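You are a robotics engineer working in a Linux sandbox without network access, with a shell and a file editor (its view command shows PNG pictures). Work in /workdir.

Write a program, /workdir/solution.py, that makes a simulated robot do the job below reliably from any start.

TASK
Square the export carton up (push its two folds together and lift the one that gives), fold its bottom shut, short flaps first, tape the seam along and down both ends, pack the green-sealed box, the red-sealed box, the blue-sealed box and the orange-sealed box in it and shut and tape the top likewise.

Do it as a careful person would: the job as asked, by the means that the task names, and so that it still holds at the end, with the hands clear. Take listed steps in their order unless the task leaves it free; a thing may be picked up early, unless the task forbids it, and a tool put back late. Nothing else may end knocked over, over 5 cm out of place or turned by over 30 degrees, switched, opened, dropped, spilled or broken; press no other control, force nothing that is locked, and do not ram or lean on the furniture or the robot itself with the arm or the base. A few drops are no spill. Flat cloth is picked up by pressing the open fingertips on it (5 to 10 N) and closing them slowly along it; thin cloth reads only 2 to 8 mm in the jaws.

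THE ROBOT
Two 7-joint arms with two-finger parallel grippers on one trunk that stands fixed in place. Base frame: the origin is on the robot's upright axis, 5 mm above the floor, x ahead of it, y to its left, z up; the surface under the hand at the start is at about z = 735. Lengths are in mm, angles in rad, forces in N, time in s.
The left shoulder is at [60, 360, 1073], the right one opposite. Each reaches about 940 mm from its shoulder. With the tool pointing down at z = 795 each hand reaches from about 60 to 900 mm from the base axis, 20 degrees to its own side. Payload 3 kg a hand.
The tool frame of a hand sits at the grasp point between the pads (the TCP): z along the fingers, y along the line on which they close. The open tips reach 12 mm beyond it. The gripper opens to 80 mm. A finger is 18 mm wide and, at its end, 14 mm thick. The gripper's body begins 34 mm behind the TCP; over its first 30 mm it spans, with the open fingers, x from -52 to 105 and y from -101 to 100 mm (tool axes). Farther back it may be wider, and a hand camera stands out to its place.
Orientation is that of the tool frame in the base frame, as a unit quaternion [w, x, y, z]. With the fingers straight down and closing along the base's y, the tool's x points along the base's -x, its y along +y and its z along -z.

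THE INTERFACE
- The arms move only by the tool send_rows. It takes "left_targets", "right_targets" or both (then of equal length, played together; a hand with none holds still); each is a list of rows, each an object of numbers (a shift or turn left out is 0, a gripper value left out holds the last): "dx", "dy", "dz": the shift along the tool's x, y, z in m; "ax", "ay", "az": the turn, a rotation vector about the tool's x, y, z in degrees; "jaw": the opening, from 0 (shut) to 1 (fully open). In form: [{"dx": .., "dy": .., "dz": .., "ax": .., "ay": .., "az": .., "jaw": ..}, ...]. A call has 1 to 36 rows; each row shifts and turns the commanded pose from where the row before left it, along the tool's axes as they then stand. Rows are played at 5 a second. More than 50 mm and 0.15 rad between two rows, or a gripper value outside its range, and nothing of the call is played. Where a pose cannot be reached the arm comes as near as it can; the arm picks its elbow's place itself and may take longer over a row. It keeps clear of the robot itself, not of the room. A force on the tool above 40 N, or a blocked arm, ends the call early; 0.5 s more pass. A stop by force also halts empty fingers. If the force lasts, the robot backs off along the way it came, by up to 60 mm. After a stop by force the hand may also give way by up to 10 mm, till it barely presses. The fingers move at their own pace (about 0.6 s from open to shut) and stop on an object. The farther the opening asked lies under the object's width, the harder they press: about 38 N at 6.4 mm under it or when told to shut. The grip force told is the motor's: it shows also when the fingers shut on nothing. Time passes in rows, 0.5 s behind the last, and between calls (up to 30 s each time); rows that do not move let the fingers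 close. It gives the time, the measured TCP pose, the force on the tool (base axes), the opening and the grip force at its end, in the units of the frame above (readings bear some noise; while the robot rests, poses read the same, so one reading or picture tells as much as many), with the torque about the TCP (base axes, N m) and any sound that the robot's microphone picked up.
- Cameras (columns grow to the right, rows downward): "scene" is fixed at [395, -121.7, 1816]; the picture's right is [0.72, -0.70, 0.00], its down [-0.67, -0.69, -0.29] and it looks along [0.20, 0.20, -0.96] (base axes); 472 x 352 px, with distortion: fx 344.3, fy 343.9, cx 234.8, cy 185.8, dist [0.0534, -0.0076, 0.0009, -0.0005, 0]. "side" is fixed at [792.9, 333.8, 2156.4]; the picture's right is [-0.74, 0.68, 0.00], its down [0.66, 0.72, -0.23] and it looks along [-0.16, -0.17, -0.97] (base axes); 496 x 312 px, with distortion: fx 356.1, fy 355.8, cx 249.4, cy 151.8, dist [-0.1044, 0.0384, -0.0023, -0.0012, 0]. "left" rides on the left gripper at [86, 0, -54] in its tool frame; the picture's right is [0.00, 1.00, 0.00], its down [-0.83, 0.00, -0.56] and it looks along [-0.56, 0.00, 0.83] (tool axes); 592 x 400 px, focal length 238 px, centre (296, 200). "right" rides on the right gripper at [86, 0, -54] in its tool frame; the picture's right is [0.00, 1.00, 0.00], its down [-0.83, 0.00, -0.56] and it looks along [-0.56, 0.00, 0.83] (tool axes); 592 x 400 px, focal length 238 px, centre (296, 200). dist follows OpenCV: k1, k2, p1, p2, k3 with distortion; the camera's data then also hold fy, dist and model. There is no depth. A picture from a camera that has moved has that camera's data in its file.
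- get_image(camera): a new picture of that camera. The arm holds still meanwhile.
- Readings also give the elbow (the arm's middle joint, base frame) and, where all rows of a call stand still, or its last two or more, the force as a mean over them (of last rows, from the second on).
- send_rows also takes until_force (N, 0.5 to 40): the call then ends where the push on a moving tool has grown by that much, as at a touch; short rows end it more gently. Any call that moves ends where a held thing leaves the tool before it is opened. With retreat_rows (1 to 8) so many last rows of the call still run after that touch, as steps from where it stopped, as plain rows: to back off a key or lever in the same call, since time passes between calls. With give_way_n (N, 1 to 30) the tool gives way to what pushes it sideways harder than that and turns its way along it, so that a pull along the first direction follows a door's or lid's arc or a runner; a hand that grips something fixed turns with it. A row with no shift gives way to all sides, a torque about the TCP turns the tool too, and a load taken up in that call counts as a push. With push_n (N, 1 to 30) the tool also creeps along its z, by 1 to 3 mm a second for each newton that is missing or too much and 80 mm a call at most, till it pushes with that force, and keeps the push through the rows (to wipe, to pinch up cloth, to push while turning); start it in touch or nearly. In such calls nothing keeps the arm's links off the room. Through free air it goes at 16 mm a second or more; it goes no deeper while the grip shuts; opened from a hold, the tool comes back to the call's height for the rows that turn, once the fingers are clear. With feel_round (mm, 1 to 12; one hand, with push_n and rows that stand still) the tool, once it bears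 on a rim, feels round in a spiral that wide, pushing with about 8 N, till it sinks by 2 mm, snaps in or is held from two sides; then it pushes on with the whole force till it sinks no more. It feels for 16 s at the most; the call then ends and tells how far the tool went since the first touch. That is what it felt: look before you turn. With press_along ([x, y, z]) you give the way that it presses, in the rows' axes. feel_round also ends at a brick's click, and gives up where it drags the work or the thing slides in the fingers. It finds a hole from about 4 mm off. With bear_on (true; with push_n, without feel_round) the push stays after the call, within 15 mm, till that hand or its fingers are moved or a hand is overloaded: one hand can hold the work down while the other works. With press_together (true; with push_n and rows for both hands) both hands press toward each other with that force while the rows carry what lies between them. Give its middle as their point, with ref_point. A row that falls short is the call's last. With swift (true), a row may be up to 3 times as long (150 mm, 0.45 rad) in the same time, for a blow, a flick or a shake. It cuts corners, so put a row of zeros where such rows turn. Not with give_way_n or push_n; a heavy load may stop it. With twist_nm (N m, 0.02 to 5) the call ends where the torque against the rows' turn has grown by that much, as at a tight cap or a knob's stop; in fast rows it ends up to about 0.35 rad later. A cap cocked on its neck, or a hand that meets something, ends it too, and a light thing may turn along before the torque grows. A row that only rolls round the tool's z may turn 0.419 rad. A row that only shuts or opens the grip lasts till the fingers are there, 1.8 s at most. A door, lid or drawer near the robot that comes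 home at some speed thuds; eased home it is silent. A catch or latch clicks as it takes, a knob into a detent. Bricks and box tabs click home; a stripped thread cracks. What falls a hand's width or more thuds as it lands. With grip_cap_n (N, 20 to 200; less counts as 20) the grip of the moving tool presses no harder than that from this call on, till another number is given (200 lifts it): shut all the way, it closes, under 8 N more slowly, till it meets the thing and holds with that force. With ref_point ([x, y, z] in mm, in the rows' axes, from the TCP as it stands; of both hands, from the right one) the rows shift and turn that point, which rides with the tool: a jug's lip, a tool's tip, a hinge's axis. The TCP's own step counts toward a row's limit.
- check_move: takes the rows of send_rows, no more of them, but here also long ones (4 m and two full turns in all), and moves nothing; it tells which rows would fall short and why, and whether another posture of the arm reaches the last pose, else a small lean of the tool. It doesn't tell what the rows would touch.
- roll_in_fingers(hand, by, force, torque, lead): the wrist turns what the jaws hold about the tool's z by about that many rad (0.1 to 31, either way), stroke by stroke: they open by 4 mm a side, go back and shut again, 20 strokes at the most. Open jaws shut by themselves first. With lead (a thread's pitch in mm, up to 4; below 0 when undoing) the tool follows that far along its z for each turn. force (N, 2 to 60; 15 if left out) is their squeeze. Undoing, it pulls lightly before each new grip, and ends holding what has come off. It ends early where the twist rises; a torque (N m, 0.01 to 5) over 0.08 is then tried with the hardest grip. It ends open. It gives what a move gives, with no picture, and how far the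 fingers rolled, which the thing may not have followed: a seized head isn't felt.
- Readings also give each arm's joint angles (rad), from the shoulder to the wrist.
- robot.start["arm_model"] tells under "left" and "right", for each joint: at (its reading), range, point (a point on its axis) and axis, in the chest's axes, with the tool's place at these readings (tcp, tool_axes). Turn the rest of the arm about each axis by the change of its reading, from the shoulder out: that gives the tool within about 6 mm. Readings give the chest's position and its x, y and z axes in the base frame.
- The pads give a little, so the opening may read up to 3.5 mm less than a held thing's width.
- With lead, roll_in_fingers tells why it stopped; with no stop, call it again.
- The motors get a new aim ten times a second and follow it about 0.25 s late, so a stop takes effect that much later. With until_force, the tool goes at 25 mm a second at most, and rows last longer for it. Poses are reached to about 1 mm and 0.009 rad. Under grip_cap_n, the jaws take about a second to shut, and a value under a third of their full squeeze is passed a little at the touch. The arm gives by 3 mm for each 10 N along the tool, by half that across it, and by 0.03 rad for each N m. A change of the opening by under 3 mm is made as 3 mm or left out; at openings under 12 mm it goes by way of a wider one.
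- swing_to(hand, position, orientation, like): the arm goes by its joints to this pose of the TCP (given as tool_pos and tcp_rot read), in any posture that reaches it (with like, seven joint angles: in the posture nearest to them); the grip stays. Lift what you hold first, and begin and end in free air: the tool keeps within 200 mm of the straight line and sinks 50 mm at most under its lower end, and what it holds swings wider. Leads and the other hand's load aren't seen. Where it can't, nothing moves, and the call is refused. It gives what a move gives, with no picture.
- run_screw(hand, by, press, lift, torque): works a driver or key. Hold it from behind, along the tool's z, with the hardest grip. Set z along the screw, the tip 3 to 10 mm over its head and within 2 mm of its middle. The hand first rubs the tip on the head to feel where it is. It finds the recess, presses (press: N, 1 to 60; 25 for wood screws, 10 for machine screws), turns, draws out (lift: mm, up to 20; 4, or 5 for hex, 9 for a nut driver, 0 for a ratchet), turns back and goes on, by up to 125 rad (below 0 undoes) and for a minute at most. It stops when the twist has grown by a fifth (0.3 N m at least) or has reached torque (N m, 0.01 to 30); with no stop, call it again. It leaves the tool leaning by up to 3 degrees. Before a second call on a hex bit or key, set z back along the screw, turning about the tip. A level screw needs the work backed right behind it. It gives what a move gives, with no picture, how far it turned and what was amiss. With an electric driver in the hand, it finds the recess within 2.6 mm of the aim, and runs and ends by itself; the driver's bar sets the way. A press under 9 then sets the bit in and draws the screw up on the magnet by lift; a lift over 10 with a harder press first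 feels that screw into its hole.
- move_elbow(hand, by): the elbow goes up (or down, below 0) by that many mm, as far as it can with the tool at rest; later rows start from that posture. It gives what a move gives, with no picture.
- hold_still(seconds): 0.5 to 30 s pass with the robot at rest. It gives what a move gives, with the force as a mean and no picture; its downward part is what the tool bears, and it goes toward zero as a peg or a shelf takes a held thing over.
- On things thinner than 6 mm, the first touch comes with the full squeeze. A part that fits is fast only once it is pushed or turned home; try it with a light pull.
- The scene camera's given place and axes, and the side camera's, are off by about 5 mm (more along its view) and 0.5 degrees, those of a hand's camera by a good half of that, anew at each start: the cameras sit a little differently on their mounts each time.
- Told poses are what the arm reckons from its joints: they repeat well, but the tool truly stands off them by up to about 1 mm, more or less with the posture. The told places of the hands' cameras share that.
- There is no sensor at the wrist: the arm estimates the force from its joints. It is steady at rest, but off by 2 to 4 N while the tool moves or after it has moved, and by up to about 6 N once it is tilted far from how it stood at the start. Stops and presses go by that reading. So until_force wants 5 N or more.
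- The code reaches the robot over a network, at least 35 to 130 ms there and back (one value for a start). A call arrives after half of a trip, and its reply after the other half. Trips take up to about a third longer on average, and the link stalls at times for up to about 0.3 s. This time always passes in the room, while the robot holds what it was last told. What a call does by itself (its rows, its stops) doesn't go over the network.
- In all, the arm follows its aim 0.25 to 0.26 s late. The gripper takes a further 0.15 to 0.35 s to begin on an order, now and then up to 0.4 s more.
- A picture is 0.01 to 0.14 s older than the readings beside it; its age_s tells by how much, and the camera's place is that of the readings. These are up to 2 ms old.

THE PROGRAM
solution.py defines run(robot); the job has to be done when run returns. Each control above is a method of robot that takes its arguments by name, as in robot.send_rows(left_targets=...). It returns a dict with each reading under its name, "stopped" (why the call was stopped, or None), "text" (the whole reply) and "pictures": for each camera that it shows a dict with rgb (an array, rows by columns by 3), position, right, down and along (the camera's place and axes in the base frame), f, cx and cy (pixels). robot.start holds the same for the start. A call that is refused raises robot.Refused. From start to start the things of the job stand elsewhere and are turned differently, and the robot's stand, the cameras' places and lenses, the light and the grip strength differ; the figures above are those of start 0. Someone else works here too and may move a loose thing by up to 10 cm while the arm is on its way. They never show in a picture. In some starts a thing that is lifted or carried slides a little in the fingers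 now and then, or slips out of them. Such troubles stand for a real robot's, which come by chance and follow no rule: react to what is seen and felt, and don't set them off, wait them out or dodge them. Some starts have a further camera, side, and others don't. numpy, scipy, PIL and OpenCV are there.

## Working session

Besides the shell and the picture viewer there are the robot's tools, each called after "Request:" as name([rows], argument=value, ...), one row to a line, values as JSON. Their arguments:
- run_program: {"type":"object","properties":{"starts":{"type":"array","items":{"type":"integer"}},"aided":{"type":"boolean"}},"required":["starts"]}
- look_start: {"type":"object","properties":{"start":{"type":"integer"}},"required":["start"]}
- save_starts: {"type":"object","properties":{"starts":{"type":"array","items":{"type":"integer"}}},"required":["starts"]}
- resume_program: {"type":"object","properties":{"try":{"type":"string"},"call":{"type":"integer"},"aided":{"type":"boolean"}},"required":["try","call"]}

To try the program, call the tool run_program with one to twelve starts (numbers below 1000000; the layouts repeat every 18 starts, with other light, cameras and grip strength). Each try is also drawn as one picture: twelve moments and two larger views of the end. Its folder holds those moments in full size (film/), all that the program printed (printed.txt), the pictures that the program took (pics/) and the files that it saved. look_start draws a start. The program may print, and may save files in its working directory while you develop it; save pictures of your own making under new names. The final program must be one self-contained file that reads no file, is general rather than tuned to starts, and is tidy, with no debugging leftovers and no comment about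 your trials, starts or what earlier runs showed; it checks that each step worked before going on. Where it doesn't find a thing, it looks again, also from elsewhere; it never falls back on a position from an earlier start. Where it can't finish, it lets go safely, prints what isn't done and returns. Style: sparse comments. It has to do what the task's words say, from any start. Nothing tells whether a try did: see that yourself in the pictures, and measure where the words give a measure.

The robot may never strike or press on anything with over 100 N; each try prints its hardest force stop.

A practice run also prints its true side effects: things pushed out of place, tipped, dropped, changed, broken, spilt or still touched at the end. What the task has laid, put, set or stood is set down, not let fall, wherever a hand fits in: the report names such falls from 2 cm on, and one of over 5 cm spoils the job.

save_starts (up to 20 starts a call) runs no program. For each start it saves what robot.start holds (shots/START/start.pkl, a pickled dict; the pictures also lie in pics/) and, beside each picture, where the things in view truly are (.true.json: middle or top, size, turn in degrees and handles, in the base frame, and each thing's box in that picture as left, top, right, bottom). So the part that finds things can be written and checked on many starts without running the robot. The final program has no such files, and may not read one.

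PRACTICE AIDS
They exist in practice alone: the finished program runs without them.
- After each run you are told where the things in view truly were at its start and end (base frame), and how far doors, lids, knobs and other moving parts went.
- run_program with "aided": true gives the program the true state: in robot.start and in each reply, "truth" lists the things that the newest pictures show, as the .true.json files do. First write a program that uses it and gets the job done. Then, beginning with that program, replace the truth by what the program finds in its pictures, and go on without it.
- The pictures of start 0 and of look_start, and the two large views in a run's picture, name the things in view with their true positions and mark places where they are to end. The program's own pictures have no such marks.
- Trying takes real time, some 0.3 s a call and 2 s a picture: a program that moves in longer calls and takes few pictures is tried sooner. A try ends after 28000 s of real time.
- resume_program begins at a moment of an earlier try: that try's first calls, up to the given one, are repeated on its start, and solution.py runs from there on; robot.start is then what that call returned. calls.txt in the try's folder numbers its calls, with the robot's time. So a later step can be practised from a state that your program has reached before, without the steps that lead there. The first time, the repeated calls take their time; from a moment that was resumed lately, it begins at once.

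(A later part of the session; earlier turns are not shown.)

```bash
cd /workdir && sed -n 300,600p src/g_job.py; cat src/h_run.py src/z_dev.py
```

```text
    # flaps

    def set_folds(self, long, short):
        self.folds = flap_folds((long, short)) if self.lie == "over" else flap_folds((90, 90), (long, short))

    def check_flaps(self, what):
        self.inspect()
        require(abs(self.carton[5:] - self.folds).max() < 28, f"the {what} did not stay folded")

    def spread_long_flaps(self):
        """Crease the long flaps outward, out of the way of the short ones and of the hands."""
        self.inspect()
        rim = self.rim
        self.move(**both(lambda side: [raised(in_long_flap(rim, side, -30), 60), raised(in_long_flap(rim, side, 0, 10), 50),
                                       in_long_flap(rim, side, 0, 10)]), step=20)
        self.set_folds(-50, 0)
        self.move(**both(lambda side: [in_long_flap(rim, side, fold) for fold in range(-30, -91, -15)]), step=5)
        self.hands.wait(3)
        self.move(**both(lambda side: [in_long_flap(rim, side, fold) for fold in (-60, -30)]), step=10)
        self.check_flaps("spread flaps")

    def fold_short_flaps(self):
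        """Over an empty carton they are creased well past level; over the boxes there is no room for that."""
        self.inspect()
        rim, empty = self.rim, self.lie == "over"
        folds = np.linspace(25, 150 if empty else 106, 9)
        self.move(**both(lambda side: [station(rot(Z, 45) @ Y * side, rim - 20), raised(on_short_flap(rim, side, 0, 15), 60),
                                       on_short_flap(rim, side, 0, 15)]), step=20)
        self.set_folds(-50, 85 if empty else 60)
        self.move(**both(lambda side: [on_short_flap(rim, side, fold) for fold in folds]), step=5)
        self.hands.wait(28)
        self.move(**both(lambda side: [on_short_flap(rim, side, fold) for fold in folds[-2:1:-2]]
                         + [raised(on_short_flap(rim, side, 0), 60), station(rot(Z, 45) @ Y * side, rim - 20)]), step=12)
        self.check_flaps("short flaps")

    def fold_long_flaps(self):
        self.inspect()
        rim = self.rim
        above = both(lambda side: raised(on_long_flap(rim, side, -58, 15), 80))
        beside = both(lambda side: on_long_flap(rim, side, -58, 15))
        rising = both(lambda side: [on_long_flap(rim, side, fold) for fold in (-40, -20, 0, 20, 40, 55)])
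        if self.lie == "over":
            self.move(**above)
            self.move(**beside, step=20)
            self.move(**rising, step=5)
        else:
            # The left hand keeps the short flaps down until the first long one covers them.
            high, low, down = (holding_down(vec(0, 40, rim + height), 90, 20) for height in (90, 45, -2))
            self.move(left=[high, low], right=[above["right"], beside["right"]], step=20)
            self.move(left=down, step=5)
            self.move(right=rising["right"], step=5)
            self.move(left=[high, above["left"], beside["left"]], step=15)
            self.move(left=rising["left"], step=5)
        self.set_folds(50, 80)
        self.move(**both(lambda side: [on_long_flap(rim, side, fold) for fold in (70, 90)]), step=5)
        self.hands.wait(25)
        self.move(**both(lambda side: [on_long_flap(rim, side, fold) for fold in (60, 30)]), step=10)
        self.check_flaps("long flaps")

    # taping

    def roller(self, x, z, steep, y=0):
        return rolling(vec(x, y, self.rim + BOARD + z), steep)

    def gun_aloft(self):
        place, turn = Site(*self.gun, self.table).pose(on_gun())
        return place + vec(-40, -60, 280), turn

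    def take_gun(self):
        hands = self.hands
        self.close_in(self.over_gun, self.see_gun)
        rest = Site(*self.gun, self.table)
        hands.move(rest, left=raised(on_gun(), 70) + (50,), step=20)
        hands.move(rest, left=on_gun(), step=10)
        require(abs(hands.grip("left", 200) - 22) < 3, "the gun's handle is not in the fingers")
        hands.move(rest, left=raised(on_gun(), 100), step=10)

    def put_gun_back(self):
        hands, home = self.hands, Site(*self.gun_home, self.table)
        if "left" not in hands.loaded:
            self.close_in(self.over_gun, self.see_gun)
            if np.linalg.norm((self.gun - self.gun_home) * vec(1, 1, 2)) < 30:
                return
            self.take_gun()
        self.gun = self.gun_home
        hands.move(home, left=raised(on_gun(), 100), step=20)
        hands.move(home, left=on_gun(), step=8)
        hands.release("left", 50)
        hands.move(home, left=raised(on_gun(), 150), step=20)

    def lay_tape(self):
        """Roll the tape up the near end, along the seam and down the far end, then draw the gun off to cut it."""
        hands = self.hands

        def holder(x, y, z):
            return holding_down(vec(x, y, self.rim + BOARD + z), *((-90, 45) if y else (-45, 30)))

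        def loads():
            """The push on the roller: along the seam, from the twist on the hand, and upward."""
            return vec(hands.read("left", "torque") @ self.site.axes[:, 1] / -0.165, hands.read("left", "force")[2])

        def roll(*track):
            self.move(left=[self.roller(*place) for place in track], step=3, turn=2)
            return loads() - free

        def roll_pressing(track, way, push, gain):
            """Follow the track (x, z, steep), bending it one way to keep up the push. Gives the last place."""
            before, shift = len(hands.heard), 0 * X
            for place in track:
                shift[way] += np.clip(gain * (roll(place + shift)[way] - push), -4, 4)
            sounds.append(hands.heard[before:])
            return track[-1] + shift

        self.move(left=self.roller(-135, 20, 90, 125), step=25, turn=5)
        self.see_carton("right")
        self.move(right=holder(40, 0, 80))
        self.move(right=holder(40, 0, -6), step=8)
        self.move(left=[self.roller(-132, -20, 92, 60), self.roller(-128, -70, 97)], step=15)
        free, sounds, hands.heard = loads(), [], ""
        x = roll_pressing([(-114, z, 99) for z in (-70, -68, -40, -8)], 0, -5.2, 1.2)[0]
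        roll((x, 1, 99), (x + 2, 7, 98), (x + 6, 11, 97))
        z = roll_pressing([(x, 10, 88 - (x + 65) / 5) for x in (-100, -98, -94, -82, -65)], 1, 8, 0.3)[1]
        self.move(right=[holder(40, 0, 40), holder(0, -62, 25)], step=15)
        self.move(right=holder(0, -62, -6), step=5)
        x, z, _ = roll_pressing(np.linspace((-55, z, 86), (100, z - 2.5, 42), 8), 1, 7.5, 0.3)
        x, z = x + 8, z - 1
        while z > -8 and x < 135:
            x, z = (x + 2.5, z) if roll((x, z, 42))[1] > 4.5 else (x + 1.2, z - 3.5)
        roll_pressing([(x, z, 41) for z in (-11, -15, -30, -50, -75)], 0, 5.2, 1.2)
        whole = all("rip" in heard for heard in sounds) and "snap" not in hands.heard
        self.move(left=self.roller(160, -70, 50), step=5)
        self.move(left=[self.roller(160, -20, 58, 120), self.roller(0, 20, 90, 125)],
                  right=[holder(0, -62, 20), station(-Y, self.rim)], step=15)
        return whole

    def tape(self):
        self.inspect()
        self.take_gun()
        self.hands.move(left=self.gun_aloft(), step=25)
        whole = self.lay_tape()
        self.set_folds(90, 90)
        whole = whole or self.lay_tape()
        self.hands.move(left=self.gun_aloft(), step=25, turn=5)
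        require(whole, "the tape did not go on in one piece")

    # turning over and packing

    def turn_over(self):
        hands = self.hands
        self.inspect()
        low, high = 101 * Z, 128 * Z

        def holds(middle, roll, gap):
            return both(lambda side: squeezing(side, middle, roll, gap))

        for hand, pose in holds(high + 170 * Z, 0, 50).items():
            hands.swing(hand, self.site.pose(pose))
        self.move(**holds(high + 60 * Z, 0, 20), step=20)
        self.move(**holds(high, 0, 15), step=20)
        self.move(**holds(high, 0, -4.5), step=4)
        require(self.squeeze() @ Y > 6, "the carton is not between the hands")
        air = vec(15, 0, 300)
        stages = [(high + 20 * Z, 0), (air, 0)] + [(air, roll) for roll in range(6, 181, 6)] + [(low + 15 * Z, 180)]
        self.move(**both(lambda side: [squeezing(side, *stage, -4.5) for stage in stages]), step=10)
        self.move(**holds(low - Z, 180, -4.5), step=2)
        self.lie = "upright"
        self.set_folds(0, 0)
        self.move(**holds(low, 180, 15), step=4)
        self.move(**both(lambda side: [squeezing(side, low + 60 * Z, 180, 20), squeezing(side, air, 180, 50)]), step=20)
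        for hand, side in SIDES.items():
            hands.swing(hand, self.site.pose(station(side * Y, self.rim + 30)))
        self.inspect()

    def plan_pick(self, seal):
        """The hand and its poses at the box, lifting it and over the carton; leant only as far as reach demands."""
        top, turn = self.boxes[seal]
        plans = []
        for hand, end, lean in itertools.product(("right", "left"), (0, 180), (0, 12, 24)):
            out, offset = rot(Z, turn + end) @ X, 10 + 0.6 * lean
            grasp = top - offset * out, leaning(out, -lean)
            clear = grasp[0] + 145 * Z - 2 * lean * out
            reach = (clear - self.hands.models[hand].points[0]) * FLAT
            aloft = clear + 105 * Z - unit(reach) * max(0, np.linalg.norm(reach) - 680 - 2 * lean)
            way = [grasp, raised(grasp, 45), (clear, grasp[1]), (aloft, grasp[1])]
            for out in (-X, X):
                inside = (lean / 2 - 4 - offset) * out + (BOX_TOP + 4) * Z, leaning(out, -lean)
                spare = self.spare(hand, way + [self.site.pose(raised(inside, up)) for up in (0, 246)])
                plans.append((min(spare, 12) - lean / 6 - 3 * (hand == "left") - out[0] / 4, hand, way, inside))
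        return max(plans, key=lambda plan: plan[0])[1:]

    def pack(self, seal):
        hands, count = self.hands, SEALS.index(seal)
        hand = self.plan_pick(seal)[0]
        other = "left" if hand == "right" else "right"
        hands.travel(self.site, 340, **{other: viewing(100 * Z, rot(Z, 20 * SIDES[other]) @ Y * SIDES[other], 20, 520)})
        self.close_in(lambda: self.view_from_above(hand, self.boxes[seal][0]),
                      lambda: self.see_box(self.shots(hand), seal, self.boxes[seal][0], 130))
        chosen, way, inside = self.plan_pick(seal)
        require(chosen == hand, "the box now lies better for the other hand")
        hands.move(**{hand: [way[2] + (46,), way[1]]}, step=25)
        hands.move(**{hand: way[0]}, step=8)
        require(abs(hands.grip(hand, 25) - 24) < 3, f"the {seal}-sealed box is not in the fingers")
        hands.move(**{hand: way[1]}, step=8)
        hands.move(**{hand: way[2:]}, step=20)
        self.see_carton(other)

        def at(y, z):
            return inside[0] + vec(0, y, z), inside[1]

        # Each box first shoves those before it to the wall, then backs off to leave the fingers room.
        entry, shove = (-44, 60 - 25 * count) if count else (10, 10)
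        final = shove - 21 if count else entry
        self.move(**{hand: [at(entry, 246), at(entry, 160)]}, step=25)
        self.move(**{hand: at(entry, 40)}, step=10)
        self.move(**{hand: [at(max(entry, -36), 14), at(shove, 14), at(final, 14)]}, step=5)
        self.feel_down(hand, 15)
        hands.release(hand, 29)
        self.move(**{hand: [at(final, 40), at(0, 170)]}, step=15)
        top, _, score = find_box(self.shots(hand), seal, self.site.world((BOX_TOP + 4) * Z), 70)
        require(score > 0.2, f"the {seal}-sealed box is not in the carton")

    def back_off(self):
        """Set down what is held and take both hands up."""
        hands = self.hands
        hands.aim = {hand: hands.pose(hand) for hand in SIDES}
        for hand in list(hands.loaded):
            hands.loaded.discard(hand)
            if hands.jaw(hand) > 2:
                self.feel_down(hand, hands.aim[hand][0][2] - self.table - 25)
            hands.release(hand, hands.jaw(hand) + 20)
        hands.move(**{hand: raised(pose, np.clip(self.table + 340 - pose[0][2], 0, 340))
                      for hand, pose in hands.aim.items()}, step=15)

    def attempt(self, name, step):
        failures = Trouble, self.hands.robot.Refused
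        for self.tries in range(4):
            try:
                step()
                return True
            except failures as trouble:
                print(f"Trying to {name}: {trouble}")
            for _ in range(3):
                with contextlib.suppress(*failures):
                    self.back_off()
                    break
        return False

    def steps(self):
        def shut(end):
            return [(f"fold the short {end} flaps", self.fold_short_flaps),
                    (f"fold the long {end} flaps", self.fold_long_flaps), (f"tape the {end}", self.tape),
                    ("put the tape gun back", self.put_gun_back)]

        return [("find the carton", self.find_carton), ("find the tape gun", self.find_gun),
                ("find the boxes", self.find_boxes), ("choose a place to work", self.map_room),
                ("square the carton up", self.square_up), ("stand it bottom up", self.stand_up),
                ("spread the long bottom flaps", self.spread_long_flaps), *shut("bottom"),
                ("turn the carton over", self.turn_over), ("spread the long top flaps", self.spread_long_flaps),
                *[(f"pack the {seal}-sealed box", functools.partial(self.pack, seal)) for seal in SEALS], *shut("top")]



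def run(robot):
    job = Job(robot)
    steps = job.steps()
    for done, (name, step) in enumerate(steps):
        if not job.attempt(name, step):
            print("Not done:", "; ".join(name for name, _ in steps[done:]))
            return
    print("The carton is packed and taped.")
# ---- DEV ONLY
import builtins, pickle, base64, zlib, sys, traceback
np.set_printoptions(precision=1,suppress=True,linewidth=250)
def print(*a):
    with open('log.txt','a') as f: builtins.print(*a,file=f)
I=lambda v:'['+' '.join(str(int(round(x))) for x in v)+']'
class Spy:
    def __init__(s,r): s.r=r; s.start=r.start; s.Refused=r.Refused; s.n=CALL0; s.truth={}; s.pics=0
    def __getattr__(s,name):
        def f(**k):
            s.n+=1; r=getattr(s.r,name)(**k)
            if name=='get_image': s.pics+=1; s.truth.update({t['name'].replace('export carton ',''):t for t in r.get('truth',[])})
            else:
                s.truth={}
                fr=[x for x in traceback.extract_stack() if hasattr(Job,x.name) and x.name not in('move','close_in')]
                hs=[h for h in SIDES if h+'_targets' in k or k.get('hand')==h] or SIDES
                ex=[l.split('; the commanded')[0].replace('the force on the tool changed by as much as was asked','touch')[:200] for l in r['text'].split('\n') if l and not l.startswith(('time_s','left_','right_','chest','stops so','left joints allow','right joints allow'))]
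                o=''
                for h in hs:
                    q=np.degrees(r[h+'_joint angles']); lim=np.degrees(np.array(s.start['arm_model'][h]['range']).T) if 'arm_model' in s.start else LIM
                    odd=abs(sin(q[2])*sin(q[1]))>.4 or min((q-lim[0]).min(),(lim[1]-q).min())<3
                    o+=f" {h[0]} F{I(r[h+'_force'])} w{r[h+'_gripper_width']:.1f}"+(f" Q{I(q)}" if odd else '')
                    if h=='left' and fr and 'tape' in fr[-1].name and JOB.carton is not None: o+=f" T{r[h+'_torque']@JOB.site.axes[:,1]:.2f}"
                if fr and any('tape' in x.name for x in fr) and r.get('truth') and 'left' in JOB.hands.loaded:
                    try:
                        t={t['name'].replace('export carton ',''):t for t in r['truth']}; S=JOB.site; c,R,_=true_carton(t); u=R[:,0]*np.sign(R[:,0]@S.axes[:,0])
                        o+=f" c{I(S.local(c)-(JOB.rim-75.5)*Z)} yaw{heading(u@S.axes):.0f} "+' '.join(f"{v['now']:.0f}" for n,v in sorted(t.items()) if 'flap' in n and abs(v['now']-90)>1 and ('bottom' in n)==(JOB.lie=='over'))
                        g=t.get('red tape gun')
                        if g: P=np.array(r['left_tool_pos']); G=Rotation.from_quat(np.roll(r['left_tcp_rot'],-1)).as_matrix()@on_gun()[1].T; o+=f" in{I((vec(*g['centre'])-P)@G+GUN_GRIP-29*Z)}"
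                        if g and g['tilt']>80:
                            a=S.local(vec(*g['centre'])); d=S.local(vec(*g['handles'][0]))-a; st=np.degrees(np.arctan2(d[2],d[0]))+10.3
                            o+=f" gun{I(a+frame(Y,-slope(st))@(GUN_ROLLER*FLAT)-(JOB.rim+BOARD)*Z)} st{st:.0f}"
                    except Exception as e: o+=' ?'
                th=[t for t in r.get('truth',[]) if t['name'].endswith('left wall')]
                print(f"  {s.n} {fr[-1].name if fr else ''}"+o,f"th{th[0]['now']:.0f}" if th and fr and fr[-1].name in('square_up','open_carton','follow') else '',*ex)
            return r
        return f
LIM=np.array([[-164,-99,-164,6,-164,-33,-209],[164,99,164,174,164,179,119]])
def true_carton(t):
    th=None
    for n in('left wall','right wall','back wall'):
        if n in t: th=t[n]['now'] if n!='back wall' else 180-t[n]['now']
    d=vec(WIDTH*cos(th),0,WIDTH*sin(th)); C=vec(LENGTH,0,0); M={'left wall':d,'back wall':C+d,'right wall':C}; n=vec(sin(th),0,-cos(th))*1.75
    for e,s in(('top',1),('bottom',-1)):
        M.update({f'front {e} flap':C/2+s*75.5*Y-1.75*Z,f'back {e} flap':C/2+d+s*75.5*Y+1.75*Z,f'left {e} flap':d/2+s*72*Y-n,f'right {e} flap':C+d/2+s*72*Y+n})
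    a=np.array([M[n] for n in M if n in t]); q=np.array([t[n]['pivot'] for n in M if n in t]); R=Rotation.align_vectors(q-q.mean(0),a-a.mean(0))[0].as_matrix()
    return q.mean(0)-R@a.mean(0)+R@(C+d)/2,R,th
def spy_on():
    global fit
    _fit=fit; _init=Shot.__init__
    def init(s,p,e,h): _init(s,p,e,h); s.hand=h
    Shot.__init__=init
    def fit(*a,**k):
        r=_fit(*a,**k); fit.last=(a,r); return r
    def wrap_(name,tell):
        old=getattr(Job,name)
        def new(self,*a,**k):
            try: return old(self,*a,**k)
            finally:
                try: print('*',name,f'p{self.hands.robot.pics} m{fit.last[1][1]:.2f}',*tell(self,self.hands.robot.truth,*a))
                except Exception as e: print('*',name,'?',repr(e))
        setattr(Job,name,new)
    def carton(self,t,*a):
        (shots,_,model,*_),(s,m)=fit.last; yield s[:5]; yield I(s[5:13])
        pickle.dump(([(x.place,x.eye.gain,x.eye.mount,x.hand) for x in shots],fit.last[0][3],fit.last[0][4],s,self.lie,self.table,t),open(f'see{self.hands.robot.pics}.pkl','wb'))
        if m<.4:
            ims=[]
            for x in shots[:2]:
                im=np.uint8(np.clip(x.rgb-8,0,255)).copy()
                for p in x.pixels(rim_points(model(s[:13]))[outline(x,model(s[:13]))[0]]): cv2.circle(im,tuple(np.int32(np.clip(p+.5,-1e4,1e4)).tolist()),1,(255,0,0),-1)
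                ims.append(im)
            cv2.imwrite(f'fit{self.hands.robot.pics}.png',np.hstack(ims)[...,::-1])
        if t:
            c,R,th=true_carton(t); yaw=heading(R[:,1])-90 if self.lie=='lying' else heading(R[:,0])
            yield 'err'; yield np.r_[(vec(*s[:2],0)-c*FLAT)@rot(Z,s[2])[:,:2],wrap(s[2]-yaw,180)]; yield f'th{th:.0f} z{c[2]-self.table:.1f}'
            yield ' '.join(f"{''.join(w[0] for w in n.split()[:2])}{v['now']:.0f}" for n,v in sorted(t.items()) if 'flap' in n and abs(v['now'])>2.5 and abs(v['now']-90)>1)
    def gun(self,t,*a):
        yield self.gun; g=t.get('red tape gun')
        if g: yield 'err'; yield (self.gun-vec(*g['centre'][:2],g['yaw']))@rot(Z,g['yaw']); yield f"z{g['centre'][2]-self.table:.1f}"
    def box(self,t,shots,seal,*a):
        p,a=self.boxes[seal]; yield seal; yield I(np.r_[p,a]); g=t.get(seal+'-sealed box')
        if g: yield 'err'; yield (p-g['centre']-63*Z)@rot(Z,a)
    wrap_('see_carton',carton); wrap_('calibrate',carton); wrap_('see_gun',gun); wrap_('see_box',box)
def run(robot):
    global JOB
    spy_on(); robot=Spy(robot)
    if STATE:
        JOB=job=Job.__new__(Job); first,d=pickle.loads(zlib.decompress(base64.b64decode(STATE))); job.__dict__=unpack(d); job.hands.robot=robot; job.hands.reply=robot.start if 'left_force' in robot.start else job.hands.reply
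    else: JOB=job=Job(robot); first=0
    job.__dict__.setdefault('gun_home',job.gun)
    if 'custom' in globals():
        job.hands.aim={h:job.hands.pose(h) for h in SIDES}
        try: return custom(job)
        except Exception: print(traceback.format_exc()); return
    for i,(name,step) in enumerate(job.steps()):
        if i<first: continue
        pickle.dump((robot.n,i,pack(job.__dict__)),open(f'state{i}.pkl','wb'))
        if i>LAST: break
        print('==',i,name,'call',robot.n,'t',job.hands.reply['time_s'],job.work if i==4 else '')
        try:
            if RETRY:
                if not job.attempt(name,step): print('FAILED',name); return
            else: step()
        except Exception as e:
            print('FAILED',name,repr(e) if isinstance(e,Trouble) else traceback.format_exc())
            for c in('left','right','scene'): robot.get_image(camera=c)
            return
    print('DONE t',job.hands.reply['time_s'])
def pack(o):
    if isinstance(o,dict): return {k:pack(v) if k not in('robot','pictures','survey') else [] for k,v in o.items()}
    if isinstance(o,(list,tuple)): return type(o)(pack(v) for v in o)
    if type(o).__name__ in('Hands','Eye','Site','Room','ArmModel'): return {'__cls':type(o).__name__,**pack(o.__dict__)}
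    return o
def unpack(o):
    if isinstance(o,dict):
        d={k:unpack(v) for k,v in o.items() if k!='__cls'}
        if '__cls' not in o: return d
        c=globals()[o['__cls']]; x=c.__new__(c); x.__dict__=d; return x
    if isinstance(o,(list,tuple)): return type(o)(unpack(v) for v in o)
    return o
```

```bash
cd /workdir && cat src/c_see.py src/d_find.py; cat build.py lg.sh sm.sh last.sh
```

```text
# ---------------------------------------------------------------- seeing

COLOUR_BLEED = 0.8


class Eye:
    """What has been learnt about one hand camera: its colour cast and how it sits on its mount."""

    def __init__(self):
        self.gain = None
        self.mount = np.zeros(6)


class Shot:
    """A hand camera's picture, white-balanced on the blue table."""

    def __init__(self, picture, eye, hand):
        self.eye = eye
        self.place = vec(*picture["position"])
        self.axes = np.c_[picture["right"], picture["down"], picture["along"]]
        self.focal, self.middle = picture["f"], vec(picture["cx"], picture["cy"]) - 0.5
        rgb = cv2.GaussianBlur(np.asarray(picture["rgb"], np.float32), (0, 0), 0.7) + 8
        if eye.gain is None:
            ratio = rgb[..., 0] / rgb[..., 2]
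            table = np.median(rgb[ratio < np.percentile(ratio, 40)], axis=0)
            eye.gain = np.float32(vec(0.85, 1.0, 1.14) * table[1] / table)
        self.rgb = rgb * eye.gain
        red, green, blue = np.log(self.rgb).transpose(2, 0, 1)
        self.warm, self.green, self.light = red - blue, green - (red + blue) / 2, green
        self.masks = {"brown": np.clip((self.warm + 0.3) / 0.7, 0, 1), "red": np.clip(self.green / -0.33, 0, 1)}
        self.open = np.zeros(rgb.shape[:2], np.float32)
        self.open[2:-14, 2:-2] = 1
        position, turn, jaw = hand
        finger = np.r_[grid((-12, 11), (-3, 17), (-8, 13)), grid((-14, 14), (2, 31), (-36,))] + Y * jaw / 2
        for side in (1, -1):
            corners = self.pixels(position + finger * vec(1, side, 1) @ turn.T)
            cv2.fillConvexPoly(self.open, cv2.convexHull(np.int32(corners)), 0)

    def pixels(self, points, mount=None):
        mount = self.eye.mount if mount is None else mount
        seen = (points - self.place) @ self.axes - mount[:3]
        seen = seen @ Rotation.from_rotvec(np.radians(mount[3:])).as_matrix()
        return seen[..., :2] / np.maximum(seen[..., 2:], 1) * self.focal + self.middle

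    def at(self, image, points):
        return sample(image, self.pixels(points))


def sample(image, pixels):
    return ndimage.map_coordinates(image, [pixels[..., 1], pixels[..., 0]], order=1)


def block(low, high):
    corners = grid(*zip(low, high))
    return corners[[[0, 1, 3, 2], [4, 5, 7, 6], [0, 1, 5, 4], [2, 3, 7, 6], [0, 2, 6, 4], [1, 3, 7, 5]]]


def carton_faces(corner, flaps):
    """Both faces of all panels; x along the long walls, y to the top. Flaps: bottom, then top; long first."""
    slant = WIDTH * vec(cos(corner), 0, sin(corner))
    folds = np.array([0 * X, LENGTH * X, LENGTH * X + slant, slant]) - (LENGTH * X + slant) / 2
    faces = []
    for i in range(4):
        a, b = folds[i], folds[(i + 1) % 4]
        along = unit(b - a)
        out = vec(along[2], 0, -along[0])
        a, b = a + out * BOARD / 2, b + out * BOARD / 2
        hinge = HEIGHT / 2 - BOARD * (i % 2)
        panels = [(a - Y * hinge, b - Y * hinge, 2 * hinge * Y, out)]
        for end, fold in ((-Y, flaps[i]), (Y, flaps[4 + i])):
            panels.append((a + end * hinge + along * BOARD, b + end * hinge - along * BOARD,
                           FLAP * (end * cos(fold) - out * sin(fold)), out * cos(fold) + end * sin(fold)))
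        for p, q, span, normal in panels:
            faces += [np.array([p, q, q + span, p + span]) + normal * BOARD * half for half in (0.5, -0.5)]
    return np.array(faces)


def rim_points(faces):
    steps = np.linspace(0.08, 0.92, 7)[:, None]
    edges = np.roll(faces, -1, axis=1) - faces
    return faces[:, :, None] + edges[:, :, None] * steps


def outline(shot, faces):
    """Which rim points of the faces lie on their silhouette, and the outward normals there."""
    points = rim_points(faces)
    rays = faces - shot.place - shot.axes @ shot.eye.mount[:3]
    planes = np.cross(rays, np.roll(rays, -1, axis=1))
    planes *= -np.sign(np.einsum("fek,fk->fe", planes, rays.mean(axis=1)))[..., None]
    planes /= np.linalg.norm(planes, axis=-1, keepdims=True) + 1e-9
    sight = points - (faces - rays)[0, 0]
    keep = sight @ shot.axes[:, 2] > 20
    for aside in (0.001, 0.016):
        beside = sight / np.linalg.norm(sight, axis=-1, keepdims=True) + planes[:, :, None] * aside
        keep[keep] = ~(np.einsum("nk,fek->nfe", beside[keep], planes) < 0).all(axis=-1).any(axis=-1)
    normals = (planes @ shot.axes)[..., :2]
    normals /= np.linalg.norm(normals, axis=-1, keepdims=True) + 1e-9
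    return keep, np.broadcast_to(normals[:, :, None], points.shape[:3] + (2,))[keep]


def search(shots, colour, model, guess, reach, turns, step=12):
    """The shift and turn of the guess (x, y, heading, ...) whose silhouette best frames the colour."""
    steps = np.arange(-(reach // step), reach // step + 1) * step
    shifts = grid(steps, steps, (0,))
    masks = [cv2.GaussianBlur(np.float32(shot.masks[colour] > 0.7) * shot.open, (0, 0), 3) for shot in shots]
    found = []
    for turn in turns:
        state = vec(*guess)
        state[2] += turn
        faces, score = model(state), 0
        for shot, mask in zip(shots, masks):
            keep, normals = outline(shot, faces)
            pixels = shot.pixels(rim_points(faces)[keep][::2] + shifts[:, None])
            inside, outside = (sample(mask, pixels + normals[::2] * by) for by in (-4, 6))
            score = score + (inside - outside).mean(axis=1)
        state[:2] += shifts[score.argmax(), :2]
        found.append((score.max(), state))
    return max(found, key=lambda entry: entry[0])[1]


def find_edges(shot, colour, faces, reach):
    keep, normals = outline(shot, faces)
    pixels = shot.pixels(rim_points(faces)[keep])
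    offsets = np.arange(-reach - 3, reach + 3.1, 0.25)
    profile = sample(shot.masks[colour], pixels[:, None] + normals[:, None] * offsets[:, None])
    drop = (profile[:, 8:-16] - profile[:, 16:-8]) * (profile[:, :-24] > 0.7) * (profile[:, 24:] < 0.62)
    edges = pixels + normals * (offsets[12 + drop.argmax(axis=1), None] - COLOUR_BLEED)
    visible = sample(shot.open, pixels) > 0.99
    good = visible & (drop.max(axis=1) > 0.15) & (sample(shot.open, edges + 2 * normals) > 0.99)
    keep[keep] = good
    return keep, normals[good], edges[good], visible.sum()


def fit(shots, colour, model, guess, spread, eyes=()):
    """Lay the model's silhouette on the colour's edges. Gives its state and the share of it that matches.

    The mounts of the given eyes are fitted along with it and returned behind the state.
    """
    count = len(guess)
    prior = np.r_[guess, np.zeros(6 * len(eyes))]
    spread = np.r_[spread, [2, 2, 3, 0.25, 0.25, 0.25] * len(eyes)]
    state, free = prior.copy(), np.flatnonzero(spread)

    def misses(values, edges):
        points = rim_points(model(values[:count]))
        mounts = dict(zip(eyes, values[count:].reshape(-1, 6)))
        return np.concatenate([((shot.pixels(points[keep], mounts.get(shot.eye)) - found) * normals).sum(axis=1)
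                               for shot, (keep, normals, found, _) in zip(shots, edges)])

    for reach in (14, 10, 7, 5, 5, 5):
        edges = [find_edges(shot, colour, model(state[:count]), reach) for shot in shots]
        miss = misses(state, edges)
        if len(miss) < 12:
            return state, 0.0
        slopes = np.array([misses(state + np.eye(len(state))[i] * 0.02, edges) - miss for i in free]).T / 0.02
        change = np.zeros(len(free))
        for scale in np.geomspace(reach / 2, reach / 7, 4):
            weighted = slopes.T * 0.5 / (1 + ((miss + slopes @ change) / scale) ** 2)
            change = -np.linalg.solve(weighted @ slopes + np.diag(spread[free] ** -2.0),
                                      weighted @ miss + (state - prior)[free] / spread[free] ** 2)
        state[free] += change
    return state, (abs(misses(state, edges)) < 1.5).sum() / sum(entry[3] for entry in edges)


def gun_faces():
    """The red parts of the tape gun: the hub of the roll and the handle."""
    ring = np.array([GUN_HUB + 35.7 * vec(cos(a), sin(a), 0) for a in range(0, 360, 30)])
    hub = [ring[[i, i + 1, 10 - i, 11 - i]] for i in range(5)]
    return np.concatenate([hub] + [block((x, -26.5, 14), (x + 31, -8.7, 44)) for x in np.arange(-149.5, -30, 31)])


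def slot_depth(shots, state):
    """How dark the slots are that a flat carton in this state would show."""
    lines = grid(np.arange(-12, 13) + (WIDTH - LENGTH) / 2, np.r_[-140:-84:5, 85:141:5], (11,))
    lines = (lines @ rot(Z, state[2]).T + state[[0, 1, 3]]).reshape(25, 2, -1, 3)
    across = np.array([shot.at(shot.light, lines).mean(axis=2) for shot in shots])
    brown = np.array([shot.at(shot.masks["brown"] * shot.open, lines).mean(axis=(0, 2)) for shot in shots])
    return ((np.minimum(across[:, :-10], across[:, 10:]) - across[:, 5:-5]).max(axis=1) * (brown > 0.8)).sum()


def seal_mask(shot, seal):
    tint = {"green": shot.green / 0.4, "red": shot.green / -0.3, "blue": (shot.warm + 0.3) / -0.3,
            "orange": (shot.warm - 2 * abs(shot.green)) / 0.7}[seal]
    return np.clip(tint, 0, 1) * shot.open


def find_box(shots, seal, near, reach, headings=range(0, 180, 10)):
    """Middle of the box's top, its heading and how well it matches (0 to 1)."""
    spots = grid(np.arange(-77.5, 78, 5), np.arange(-17.5, 18, 5), (0,))
    top, middle = abs(spots[:, 1]) < 12, abs(spots[:, 0]) < 25
    spots[:, 1] *= 1.25
    tints = [seal_mask(shot, seal) for shot in shots]
    whites = [np.clip(1.3 - (abs(shot.warm) + abs(shot.green)) * 4, 0, 1) * shot.open for shot in shots]

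    def best(places, turns):
        found = []
        for turn in turns:
            points, score = places[:, None] + spots @ rot(Z, turn).T, 0
            for shot, tint, white in zip(shots, tints, whites):
                pixels = shot.pixels(points)
                ends, sides = pixels[:, top & ~middle], pixels[:, ~top & ~middle]
                contrast = sample(shot.light, ends).mean(axis=1) - sample(shot.light, sides).mean(axis=1)
                score = score + (sample(tint, pixels[:, top & middle]).mean(axis=1) * sample(white, ends).mean(axis=1)
                                 * np.tanh(np.maximum(contrast + 0.1, 0) * 2))
            found.append((places[score.argmax()], turn, score.max() / len(shots)))
        return max(found, key=lambda entry: entry[2])

    steps = np.arange(-reach, reach + 1, 6)
    places = near + grid(steps, steps, (0,))
    tinted = sum(shot.at(cv2.blur(tint, (5, 5)), places) for shot, tint in zip(shots, tints))
    place, turn, _ = best(places[np.argsort(-tinted)[:300]], headings)
    steps = np.arange(-5, 6, 2)
    return best(place + grid(steps, steps, (0,)), turn + steps)


def fit_box(shot, top, turn):
    ends = np.array([block((23 * side, -12.5, 0), (82.5 * side, 12.5, 0))[4] for side in (1, -1)])

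    def model(state):
        return Site(*state, top[2]).world(ends)

    guess, palest = vec(*top[:2], turn), shot.rgb.min(axis=2)
    shot.masks["white"] = np.clip(2 * palest / shot.at(palest, model(guess).mean(axis=1)).mean() - 1, 0, 1)
    state = fit([shot], "white", model, guess, (4, 4, 3))[0]
    return vec(*state[:2], top[2]), state[2]


def carton_model(lie, table):
    """State: x, y, heading, corner angle, height error and the eight flaps' folds."""
    def model(state):
        corner = state[3]
        axes, height = {"flat": (np.eye(3), BOARD + WIDTH / 2 * sin(corner)),
                        "lying": (rot(Y, corner - 180), BOARD + LENGTH / 2 * sin(corner)),
                        "over": (rot(X, -90), RIM_OVER - HEIGHT / 2),
                        "upright": (rot(X, 90), RIM_UPRIGHT - HEIGHT / 2)}[lie]
        return Site(*state[:3], table + height + state[4]).world(carton_faces(corner, state[5:]) @ axes.T)

    return model


# build.py [final] | [last=N] [from=RUNDIR:STEP] [retry]
import sys,glob,pickle,base64,zlib
a=dict((x.split('=')+[1])[:2] for x in sys.argv[1:])
s=''.join(open(f).read() for f in sorted(glob.glob('/workdir/src/[a-y]_*.py')))
if 'final' not in a:
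    st,n='',0
    if 'from' in a:
        d,i=a['from'].split(':'); n,i,o=pickle.load(open(f'/workdir/runs/{d}/state{i}.pkl','rb')); st=base64.b64encode(zlib.compress(pickle.dumps((i,o)))).decode(); print('resume',d,'call',n)
    s+=f"\nSTATE={st!r}\nCALL0={n}\nLAST={a.get('last',99)}\nRETRY={'retry' in a}\n"+open('/workdir/src/z_dev.py').read()
if 'custom' in a: s+='\n'+open(a['custom']).read()
open('/workdir/solution.py','w').write(s.rstrip()+'\n'); compile(s,'solution.py','exec')
# lg.sh [NNN|-] [grep pattern]
cd /workdir; n=$(basename $(bash last.sh) | cut -d_ -f1); [ -n "$1" ] && [ "$1" != - ] && n=$1
for d in $(ls -d runs/${n}* | sort -V); do echo "#### $d"; grep -E "${2:-.}" $d/log.txt | cut -c1-${3:-220}; done
# summary of logs: sm.sh [NNN]
bash /workdir/lg.sh ${1:--} 'Trying|FAILED|DONE|Error|thud|limit|blocked|out of reach|== 4' 230
D=$(ls -d /workdir/runs/* | sort -V | tail -1); echo $D
```

```bash
cd /workdir && ls runs | tail -6; bash lg.sh 065 ' Q\[|Trying|FAILED|^==' 200 | cut -c1-200 | head -120
```

```text
063_start0
064_start0
065_start1
065_start2
065_start3
065_start4
#### runs/065_start1
== 0 find the carton call 0 t 0.0 
== 1 find the tape gun call 16 t 25.6 
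== 2 find the boxes call 21 t 41.0 
== 3 choose a place to work call 26 t 47.9 
== 4 square the carton up call 26 t 47.9 [450.  40. -28.]
== 5 stand it bottom up call 60 t 153.3 
  65 stand_up l F[1 0 -1] w39.5 Q[-102 30 121 133 -28 67 32] 
== 6 spread the long bottom flaps call 76 t 203.9 
== 7 fold the short bottom flaps call 89 t 227.9 
  93 fold_short_flaps l F[-1 -1 0] w60.0 Q[-11 -50 56 153 44 62 -12] r F[0 0 2] w59.7 
  94 fold_short_flaps l F[2 -2 6] w60.0 Q[-28 -34 78 152 53 34 -16] r F[-5 2 7] w59.7 
  95 fold_short_flaps l F[3 -5 7] w60.0 Q[-28 -34 78 152 52 35 -16] r F[-5 2 6] w59.7 
  96 fold_short_flaps l F[3 -4 6] w60.0 Q[-28 -34 78 152 52 35 -16] r F[-5 2 5] w59.7 
== 8 fold the long bottom flaps call 100 t 279.0 
== 9 tape the bottom call 112 t 321.4 
  127 lay_tape l F[1 -2 -7] w22.0 Q[-25 -43 38 166 87 107 -142] T0.10 c[0 -4 1] yaw-0  in[1 0 1] gun[-126 2 -70] st97 
  128 lay_tape l F[-3 0 -7] w22.0 Q[-26 -41 39 165 87 106 -144] T0.93 c[0 -5 1] yaw-0  in[1 -1 2] gun[-119 2 -72] st97  heard: rip
  129 lay_tape l F[-2 0 -8] w22.0 Q[-26 -41 38 164 86 106 -143] T0.90 c[0 -5 1] yaw-0  in[1 0 2] gun[-121 2 -71] st96 
  130 lay_tape l F[-3 -1 -8] w22.0 Q[-26 -45 36 163 86 109 -139] T0.97 c[0 -4 1] yaw0  in[1 0 2] gun[-121 2 -43] st96 
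  146 lay_tape l F[2 -3 0] w22.0 Q[-15 40 46 84 50 83 -67] T0.51 c[1 -4 1] yaw0  in[1 -1 1] gun[78 3 11] st48  heard: rip
  147 lay_tape l F[1 -2 -1] w22.0 Q[-9 50 43 70 47 87 -58] T0.68 c[0 -4 1] yaw0  in[1 0 1] gun[100 3 11] st41  heard: rip
  148 lay_tape l F[5 -4 -3] w22.0 Q[-7 52 43 67 45 87 -58] T-0.36 c[0 -4 1] yaw0  in[1 0 1] gun[112 3 7] st42 
  149 lay_tape l F[8 -4 2] w22.0 Q[-7 52 43 66 45 87 -57] T-0.22 c[0 -4 1] yaw0  in[1 0 1] gun[113 4 5] st42 
  150 lay_tape l F[6 -3 1] w22.0 Q[-7 53 43 65 45 87 -57] T0.10 c[0 -4 1] yaw0  in[1 -1 1] gun[115 4 4] st42 
  151 lay_tape l F[4 -2 -4] w22.0 Q[-6 53 43 65 45 87 -57] T-0.11 c[0 -4 1] yaw0  in[1 -1 2] gun[119 3 1] st43 
  152 lay_tape l F[5 -2 -6] w22.0 Q[-6 54 43 64 45 87 -57] T-0.34 c[0 -4 1] yaw0  in[1 0 1] gun[119 3 -1] st43 
  153 lay_tape l F[5 -2 -7] w22.0 Q[-6 54 43 64 45 87 -58] T-0.39 c[1 -4 1] yaw0  in[1 0 1] gun[121 3 -6] st43 
  154 lay_tape l F[3 -3 -6] w22.0 Q[-5 56 42 62 44 88 -56] T-0.21 c[0 -4 1] yaw0  in[1 -1 1] gun[122 2 -11] st42 
  155 lay_tape l F[8 -5 -6] w22.0 Q[-6 55 42 63 45 87 -58] T-0.73 c[0 -4 1] yaw0  in[1 0 1] gun[120 4 -16] st42  heard: rip
  156 lay_tape l F[7 -5 -6] w22.0 Q[-6 56 42 64 44 87 -59] T-0.68 c[0 -4 1] yaw0  in[2 -1 1] gun[120 3 -31] st43  heard: rip
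  157 lay_tape l F[7 -4 -6] w22.0 Q[-6 57 41 65 44 86 -61] T-0.76 c[0 -4 1] yaw0  in[2 -1 2] gun[121 3 -53] st43  heard: rip
  158 lay_tape l F[7 -5 -6] w22.0 Q[-5 59 41 65 43 86 -62] T-0.62 c[0 -4 1] yaw0  in[2 -1 2] gun[120 3 -76] st42 
  159 lay_tape l F[4 -4 -5] w22.0 Q[-3 61 41 58 41 86 -65] T0.03 c[0 -4 1] yaw0  in[1 -1 1] gun[165 2 -70] st51 
== 10 put the tape gun back call 161 t 429.7 
== 11 turn the carton over call 165 t 439.5 
  166 stations l F[0 1 -1] w80.2 Q[-57 -33 63 123 41 81 -120] r F[-1 0 1] w79.4 
== 12 spread the long top flaps call 183 t 483.4 
== 13 pack the green-sealed box call 193 t 500.6 
== 14 pack the red-sealed box call 209 t 540.7 
  213 pack r F[-2 1 0] w46.4 Q[4 52 38 74 -33 65 -145] 
  214 pack r F[-2 -1 2] w46.4 Q[5 56 36 74 -34 62 -144] 
  215 pack r F[-2 0 1] w24.3 Q[5 56 36 74 -34 62 -144] 
  216 pack r F[-2 1 -1] w24.3 Q[5 52 38 74 -33 65 -145] 
== 15 pack the blue-sealed box call 225 t 583.9 
  229 pack r F[-1 0 2] w45.6 Q[-12 57 54 79 -48 69 -142] 
  230 pack r F[-2 0 1] w45.6 Q[-10 60 52 79 -49 65 -142] 
  231 pack r F[0 1 2] w24.3 Q[-10 60 52 79 -49 65 -142] 
  232 pack r F[-1 0 -1] w24.3 Q[-12 57 55 79 -48 69 -142] 
  233 pack r F[-1 -1 -1] w24.3 Q[-20 40 66 79 -36 84 -145] 
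== 16 pack the orange-sealed box call 241 t 625.4 
  243 view_from_above r F[0 -1 -1] w79.8 Q[-4 52 51 53 -34 104 14] 
  245 pack r F[-1 0 -1] w45.6 Q[-25 66 70 82 -63 76 -141] 
  246 pack r F[-2 0 1] w45.6 Q[-24 70 68 83 -66 73 -140] 
  247 pack r F[-2 0 0] w24.3 Q[-24 69 68 83 -66 73 -140] 
  248 pack r F[-1 -1 -2] w24.3 Q[-25 66 70 82 -63 76 -141] 
  249 pack r F[0 0 -2] w24.3 Q[-29 52 83 77 -52 92 -144] 
== 17 fold the short top flaps call 257 t 666.5 
  258 stations l F[0 0 0] w80.2 r F[-3 1 0] w79.8 Q[-85 48 122 150 -43 55 1] 
  261 fold_short_flaps l F[-2 0 0] w60.0 r F[-1 0 1] w59.7 Q[-31 60 81 105 -56 75 -92] 
  262 fold_short_flaps l F[4 -2 8] w60.0 r F[-7 1 9] w60.0 Q[-30 68 78 110 -51 70 -90] 
  263 fold_short_flaps l F[-2 2 14] w60.0 r F[-4 -2 9] w59.7 Q[-30 68 78 110 -51 70 -90] 
  264 fold_short_flaps l F[-1 -1 0] w80.2 r F[0 1 -1] w79.8 Q[-63 52 99 128 -45 65 -53] 
  265 stations l F[0 -1 -1] w80.2 r F[0 -2 1] w79.8 Q[-85 48 122 150 -43 55 0] 
== 18 fold the long top flaps call 267 t 717.8 
  268 stations l F[0 -2 -1] w80.2 r F[-1 -1 -1] w79.8 Q[-85 48 123 150 -43 55 0] 
  271 fold_long_flaps l F[1 -2 0] w80.2 r F[-1 0 1] w59.7 Q[-71 30 101 150 -44 45 -2] 
  273 fold_long_flaps r F[-1 -4 6] w59.7 Q[-45 28 77 143 -47 19 3] 
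  276 fold_long_flaps l F[-1 -4 6] w60.0 r F[-2 0 7] w59.7 Q[-32 28 63 141 -53 10 8] 
  277 fold_long_flaps l F[0 -4 5] w60.0 r F[-2 0 6] w59.7 Q[-32 28 63 141 -53 10 8] 
  278 fold_long_flaps l F[0 -1 1] w60.0 r F[-1 0 0] w59.7 Q[-53 28 87 143 -42 29 -1] 
  279 stations l F[2 -1 0] w80.2 r F[-1 0 0] w79.8 Q[-86 47 123 151 -42 54 0] 
== 19 tape the top call 281 t 773.9 
  282 stations l F[2 0 0] w80.2 r F[-2 1 -2] w79.8 Q[-86 48 123 151 -42 55 -2] 
  294 lay_tape r F[-4 -2 -2] w79.8 Q[-45 60 87 125 -42 48 -51] c[0 0 1] yaw-1 47 49 87 87 in[1 0 0] gun[-135 124 22] st90 
  295 lay_tape r F[-3 -3 17] w79.4 Q[-40 61 76 126 -47 40 -51] c[0 0 1] yaw-1  in[1 0 0] gun[-135 124 22] st90 
  315 lay_tape l F[2 -2 -2] w22.0 Q[-12 43 42 87 50 80 -74] T0.77 c[0 0 1] yaw-1  in[2 0 0] gun[76 0 11] st47  heard: rip
  316 lay_tape l F[4 -1 1] w22.0 Q[-6 53 39 73 47 84 -64] T0.71 c[0 0 1] yaw-1  in[2 0 0] gun[96 0 11] st40  heard: rip
  317 lay_tape l F[5 -3 2] w22.0 Q[-5 54 39 70 47 84 -63] T0.34 c[0 0 1] yaw-1  in[2 0 1] gun[106 1 9] st41 
  318 lay_tape l F[4 -3 -4] w22.0 Q[-5 55 39 70 47 84 -64] T-0.05 c[0 0 1] yaw-1  in[2 0 0] gun[112 0 5] st42 
  319 lay_tape l F[5 -4 -1] w22.0 Q[-5 55 39 69 47 84 -64] T0.05 c[0 0 1] yaw-1  in[2 0 0] gun[114 1 5] st42 
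  320 lay_tape l F[6 -3 -2] w22.0 Q[-5 56 39 68 46 85 -63] T0.02 c[0 0 1] yaw-1  in[2 0 0] gun[115 0 3] st42 
  321 lay_tape l F[2 -2 -6] w22.0 Q[-4 56 39 67 46 85 -63] T-0.07 c[0 0 1] yaw-1  in[1 0 0] gun[118 0 2] st42 
  322 lay_tape l F[3 -2 -5] w22.0 Q[-4 57 39 67 46 85 -63] T-0.15 c[0 0 1] yaw-1  in[2 0 0] gun[119 0 -2] st42 
  323 lay_tape l F[3 -2 -6] w22.0 Q[-4 58 39 66 46 85 -63] T-0.15 c[0 0 1] yaw-1  in[2 0 0] gun[120 0 -5] st42 
  324 lay_tape l F[3 -2 -6] w22.0 Q[-3 59 38 64 45 85 -62] T-0.11 c[0 0 1] yaw-1  in[2 -1 0] gun[122 -1 -10] st41 
  325 lay_tape l F[5 -3 -6] w22.0 Q[-3 59 38 66 46 85 -64] T-0.59 c[0 0 1] yaw-1  in[2 -1 0] gun[121 0 -15] st42 
  326 lay_tape l F[6 -3 -5] w22.0 Q[-3 60 38 66 45 84 -65] T-0.61 c[0 0 1] yaw-1  in[2 0 0] gun[120 0 -30] st42 
  327 lay_tape l F[6 -5 -5] w22.0 Q[-3 61 37 65 45 84 -66] T-0.55 c[0 0 1] yaw-0  in[2 0 0] gun[120 1 -49] st42  heard: rip
  328 lay_tape l F[5 -5 -5] w22.0 Q[-3 63 37 65 44 83 -68] T-0.52 c[0 0 1] yaw-1  in[2 0 0] gun[119 1 -74] st42 
  329 lay_tape l F[3 -3 -6] w22.0 Q[-1 65 38 58 43 84 -71] T-0.15 c[0 0 1] yaw-0  in[2 -1 1] gun[162 1 -68] st50 
  330 lay_tape l F[2 -2 -6] w22.0 T0.16 r F[-2 -1 -3] w79.8 Q[-85 50 122 150 -45 56 1] c[0 0 1] yaw-1  in[3 0 0] gun[2 126 20] st90  heard: snap
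== 20 put the tape gun back call 331 t 881.1 
#### runs/065_start2
== 0 find the carton call 0 t 0.0 
== 1 find the tape gun call 16 t 26.0 
== 2 find the boxes call 21 t 42.5 
== 3 choose a place to work call 26 t 48.6 
== 4 square the carton up call 26 t 48.6 [465. 120. -24.]
  47 open_carton r F[-1 1 1] w56.2 Q[-3 53 34 102 -6 24 -160] th13
  49 open_carton l F[-3 12 -2] w79.9 r F[1 -12 3] w54.2 Q[-5 50 37 104 -6 25 -160] th24
  50 open_carton l F[0 0 -4] w79.9 r F[-1 1 0] w28.3 Q[-23 33 56 108 8 39 -165] th28 stopped in row 32 (right hand): the held thing left the tool
  51 open_carton l F[2 -1 -5] w79.9 r F[0 1 2] w9.4 Q[-22 33 55 108 8 39 -165] th2
== 5 stand it bottom up call 60 t 149.9 
== 6 spread the long bottom flaps call 76 t 200.2 
== 7 fold the short bottom flaps call 86 t 222.4 
  90 fold_short_flaps l F[-1 -1 0] w60.0 Q[-17 -59 51 159 47 67 -25] r F[0 1 -1] w59.5 
  91 fold_short_flaps l F[3 -4 4] w60.0 Q[-29 -41 71 158 61 40 -32] r F[-4 3 6] w59.5 
  92 fold_short_flaps l F[4 -5 4] w60.0 Q[-28 -41 71 158 61 41 -31] r F[-5 3 6] w59.5 
  93 fold_short_flaps l F[3 -4 3] w60.0 Q[-28 -41 71 158 61 41 -31] r F[-4 3 6] w59.5 
== 8 fold the long bottom flaps call 97 t 273.1 
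== 9 tape the bottom call 109 t 315.2 
  113 over_gun l F[1 -1 0] w79.9 Q[-10 -2 -2 147 19 12 -208] 
  115 take_gun l F[-1 0 -1] w51.8 Q[92 -37 -122 140 -69 19 -165] 
  116 take_gun l F[1 -2 -4] w49.0 Q[101 -42 -133 136 -80 16 -157]  the left forearm leant on something, up to 55 N hardest press of base, trunk or arm so far: 51 N stopped in row 7 (left hand): the ar
Trying to tape the bottom: stopped in row 7 (left hand): the arm was blocked; the commanded pose is now the measured one
  117 back_off l F[1 -1 -2] w49.0 Q[102 -42 -133 136 -80 16 -156] r F[0 2 0] w79.7  the left forearm leant on something, up to 40 N hardest press of base, trunk or arm so far: 51 N stopped in row 1 (l
  118 back_off l F[0 -2 -2] w49.0 Q[54 -42 -67 137 -41 53 -181] r F[0 2 1] w79.7  the left forearm leant on something, up to 19 N hardest press of base, trunk or arm so far: 51 N
  127 take_gun l F[0 -2 -8] w22.1 Q[89 -30 -118 143 -54 18 -176] c[0 1 1] yaw2 51 49 89 87 in[3 1 0]  hardest press of base, trunk or arm so far: 51 N
  128 tape l F[0 0 -5] w22.1 Q[44 -41 -58 149 -40 47 -177] T0.05 c[0 1 1] yaw2 51 49 89 87 in[3 0 1]  hardest press of base, trunk or arm so far: 51 N
```

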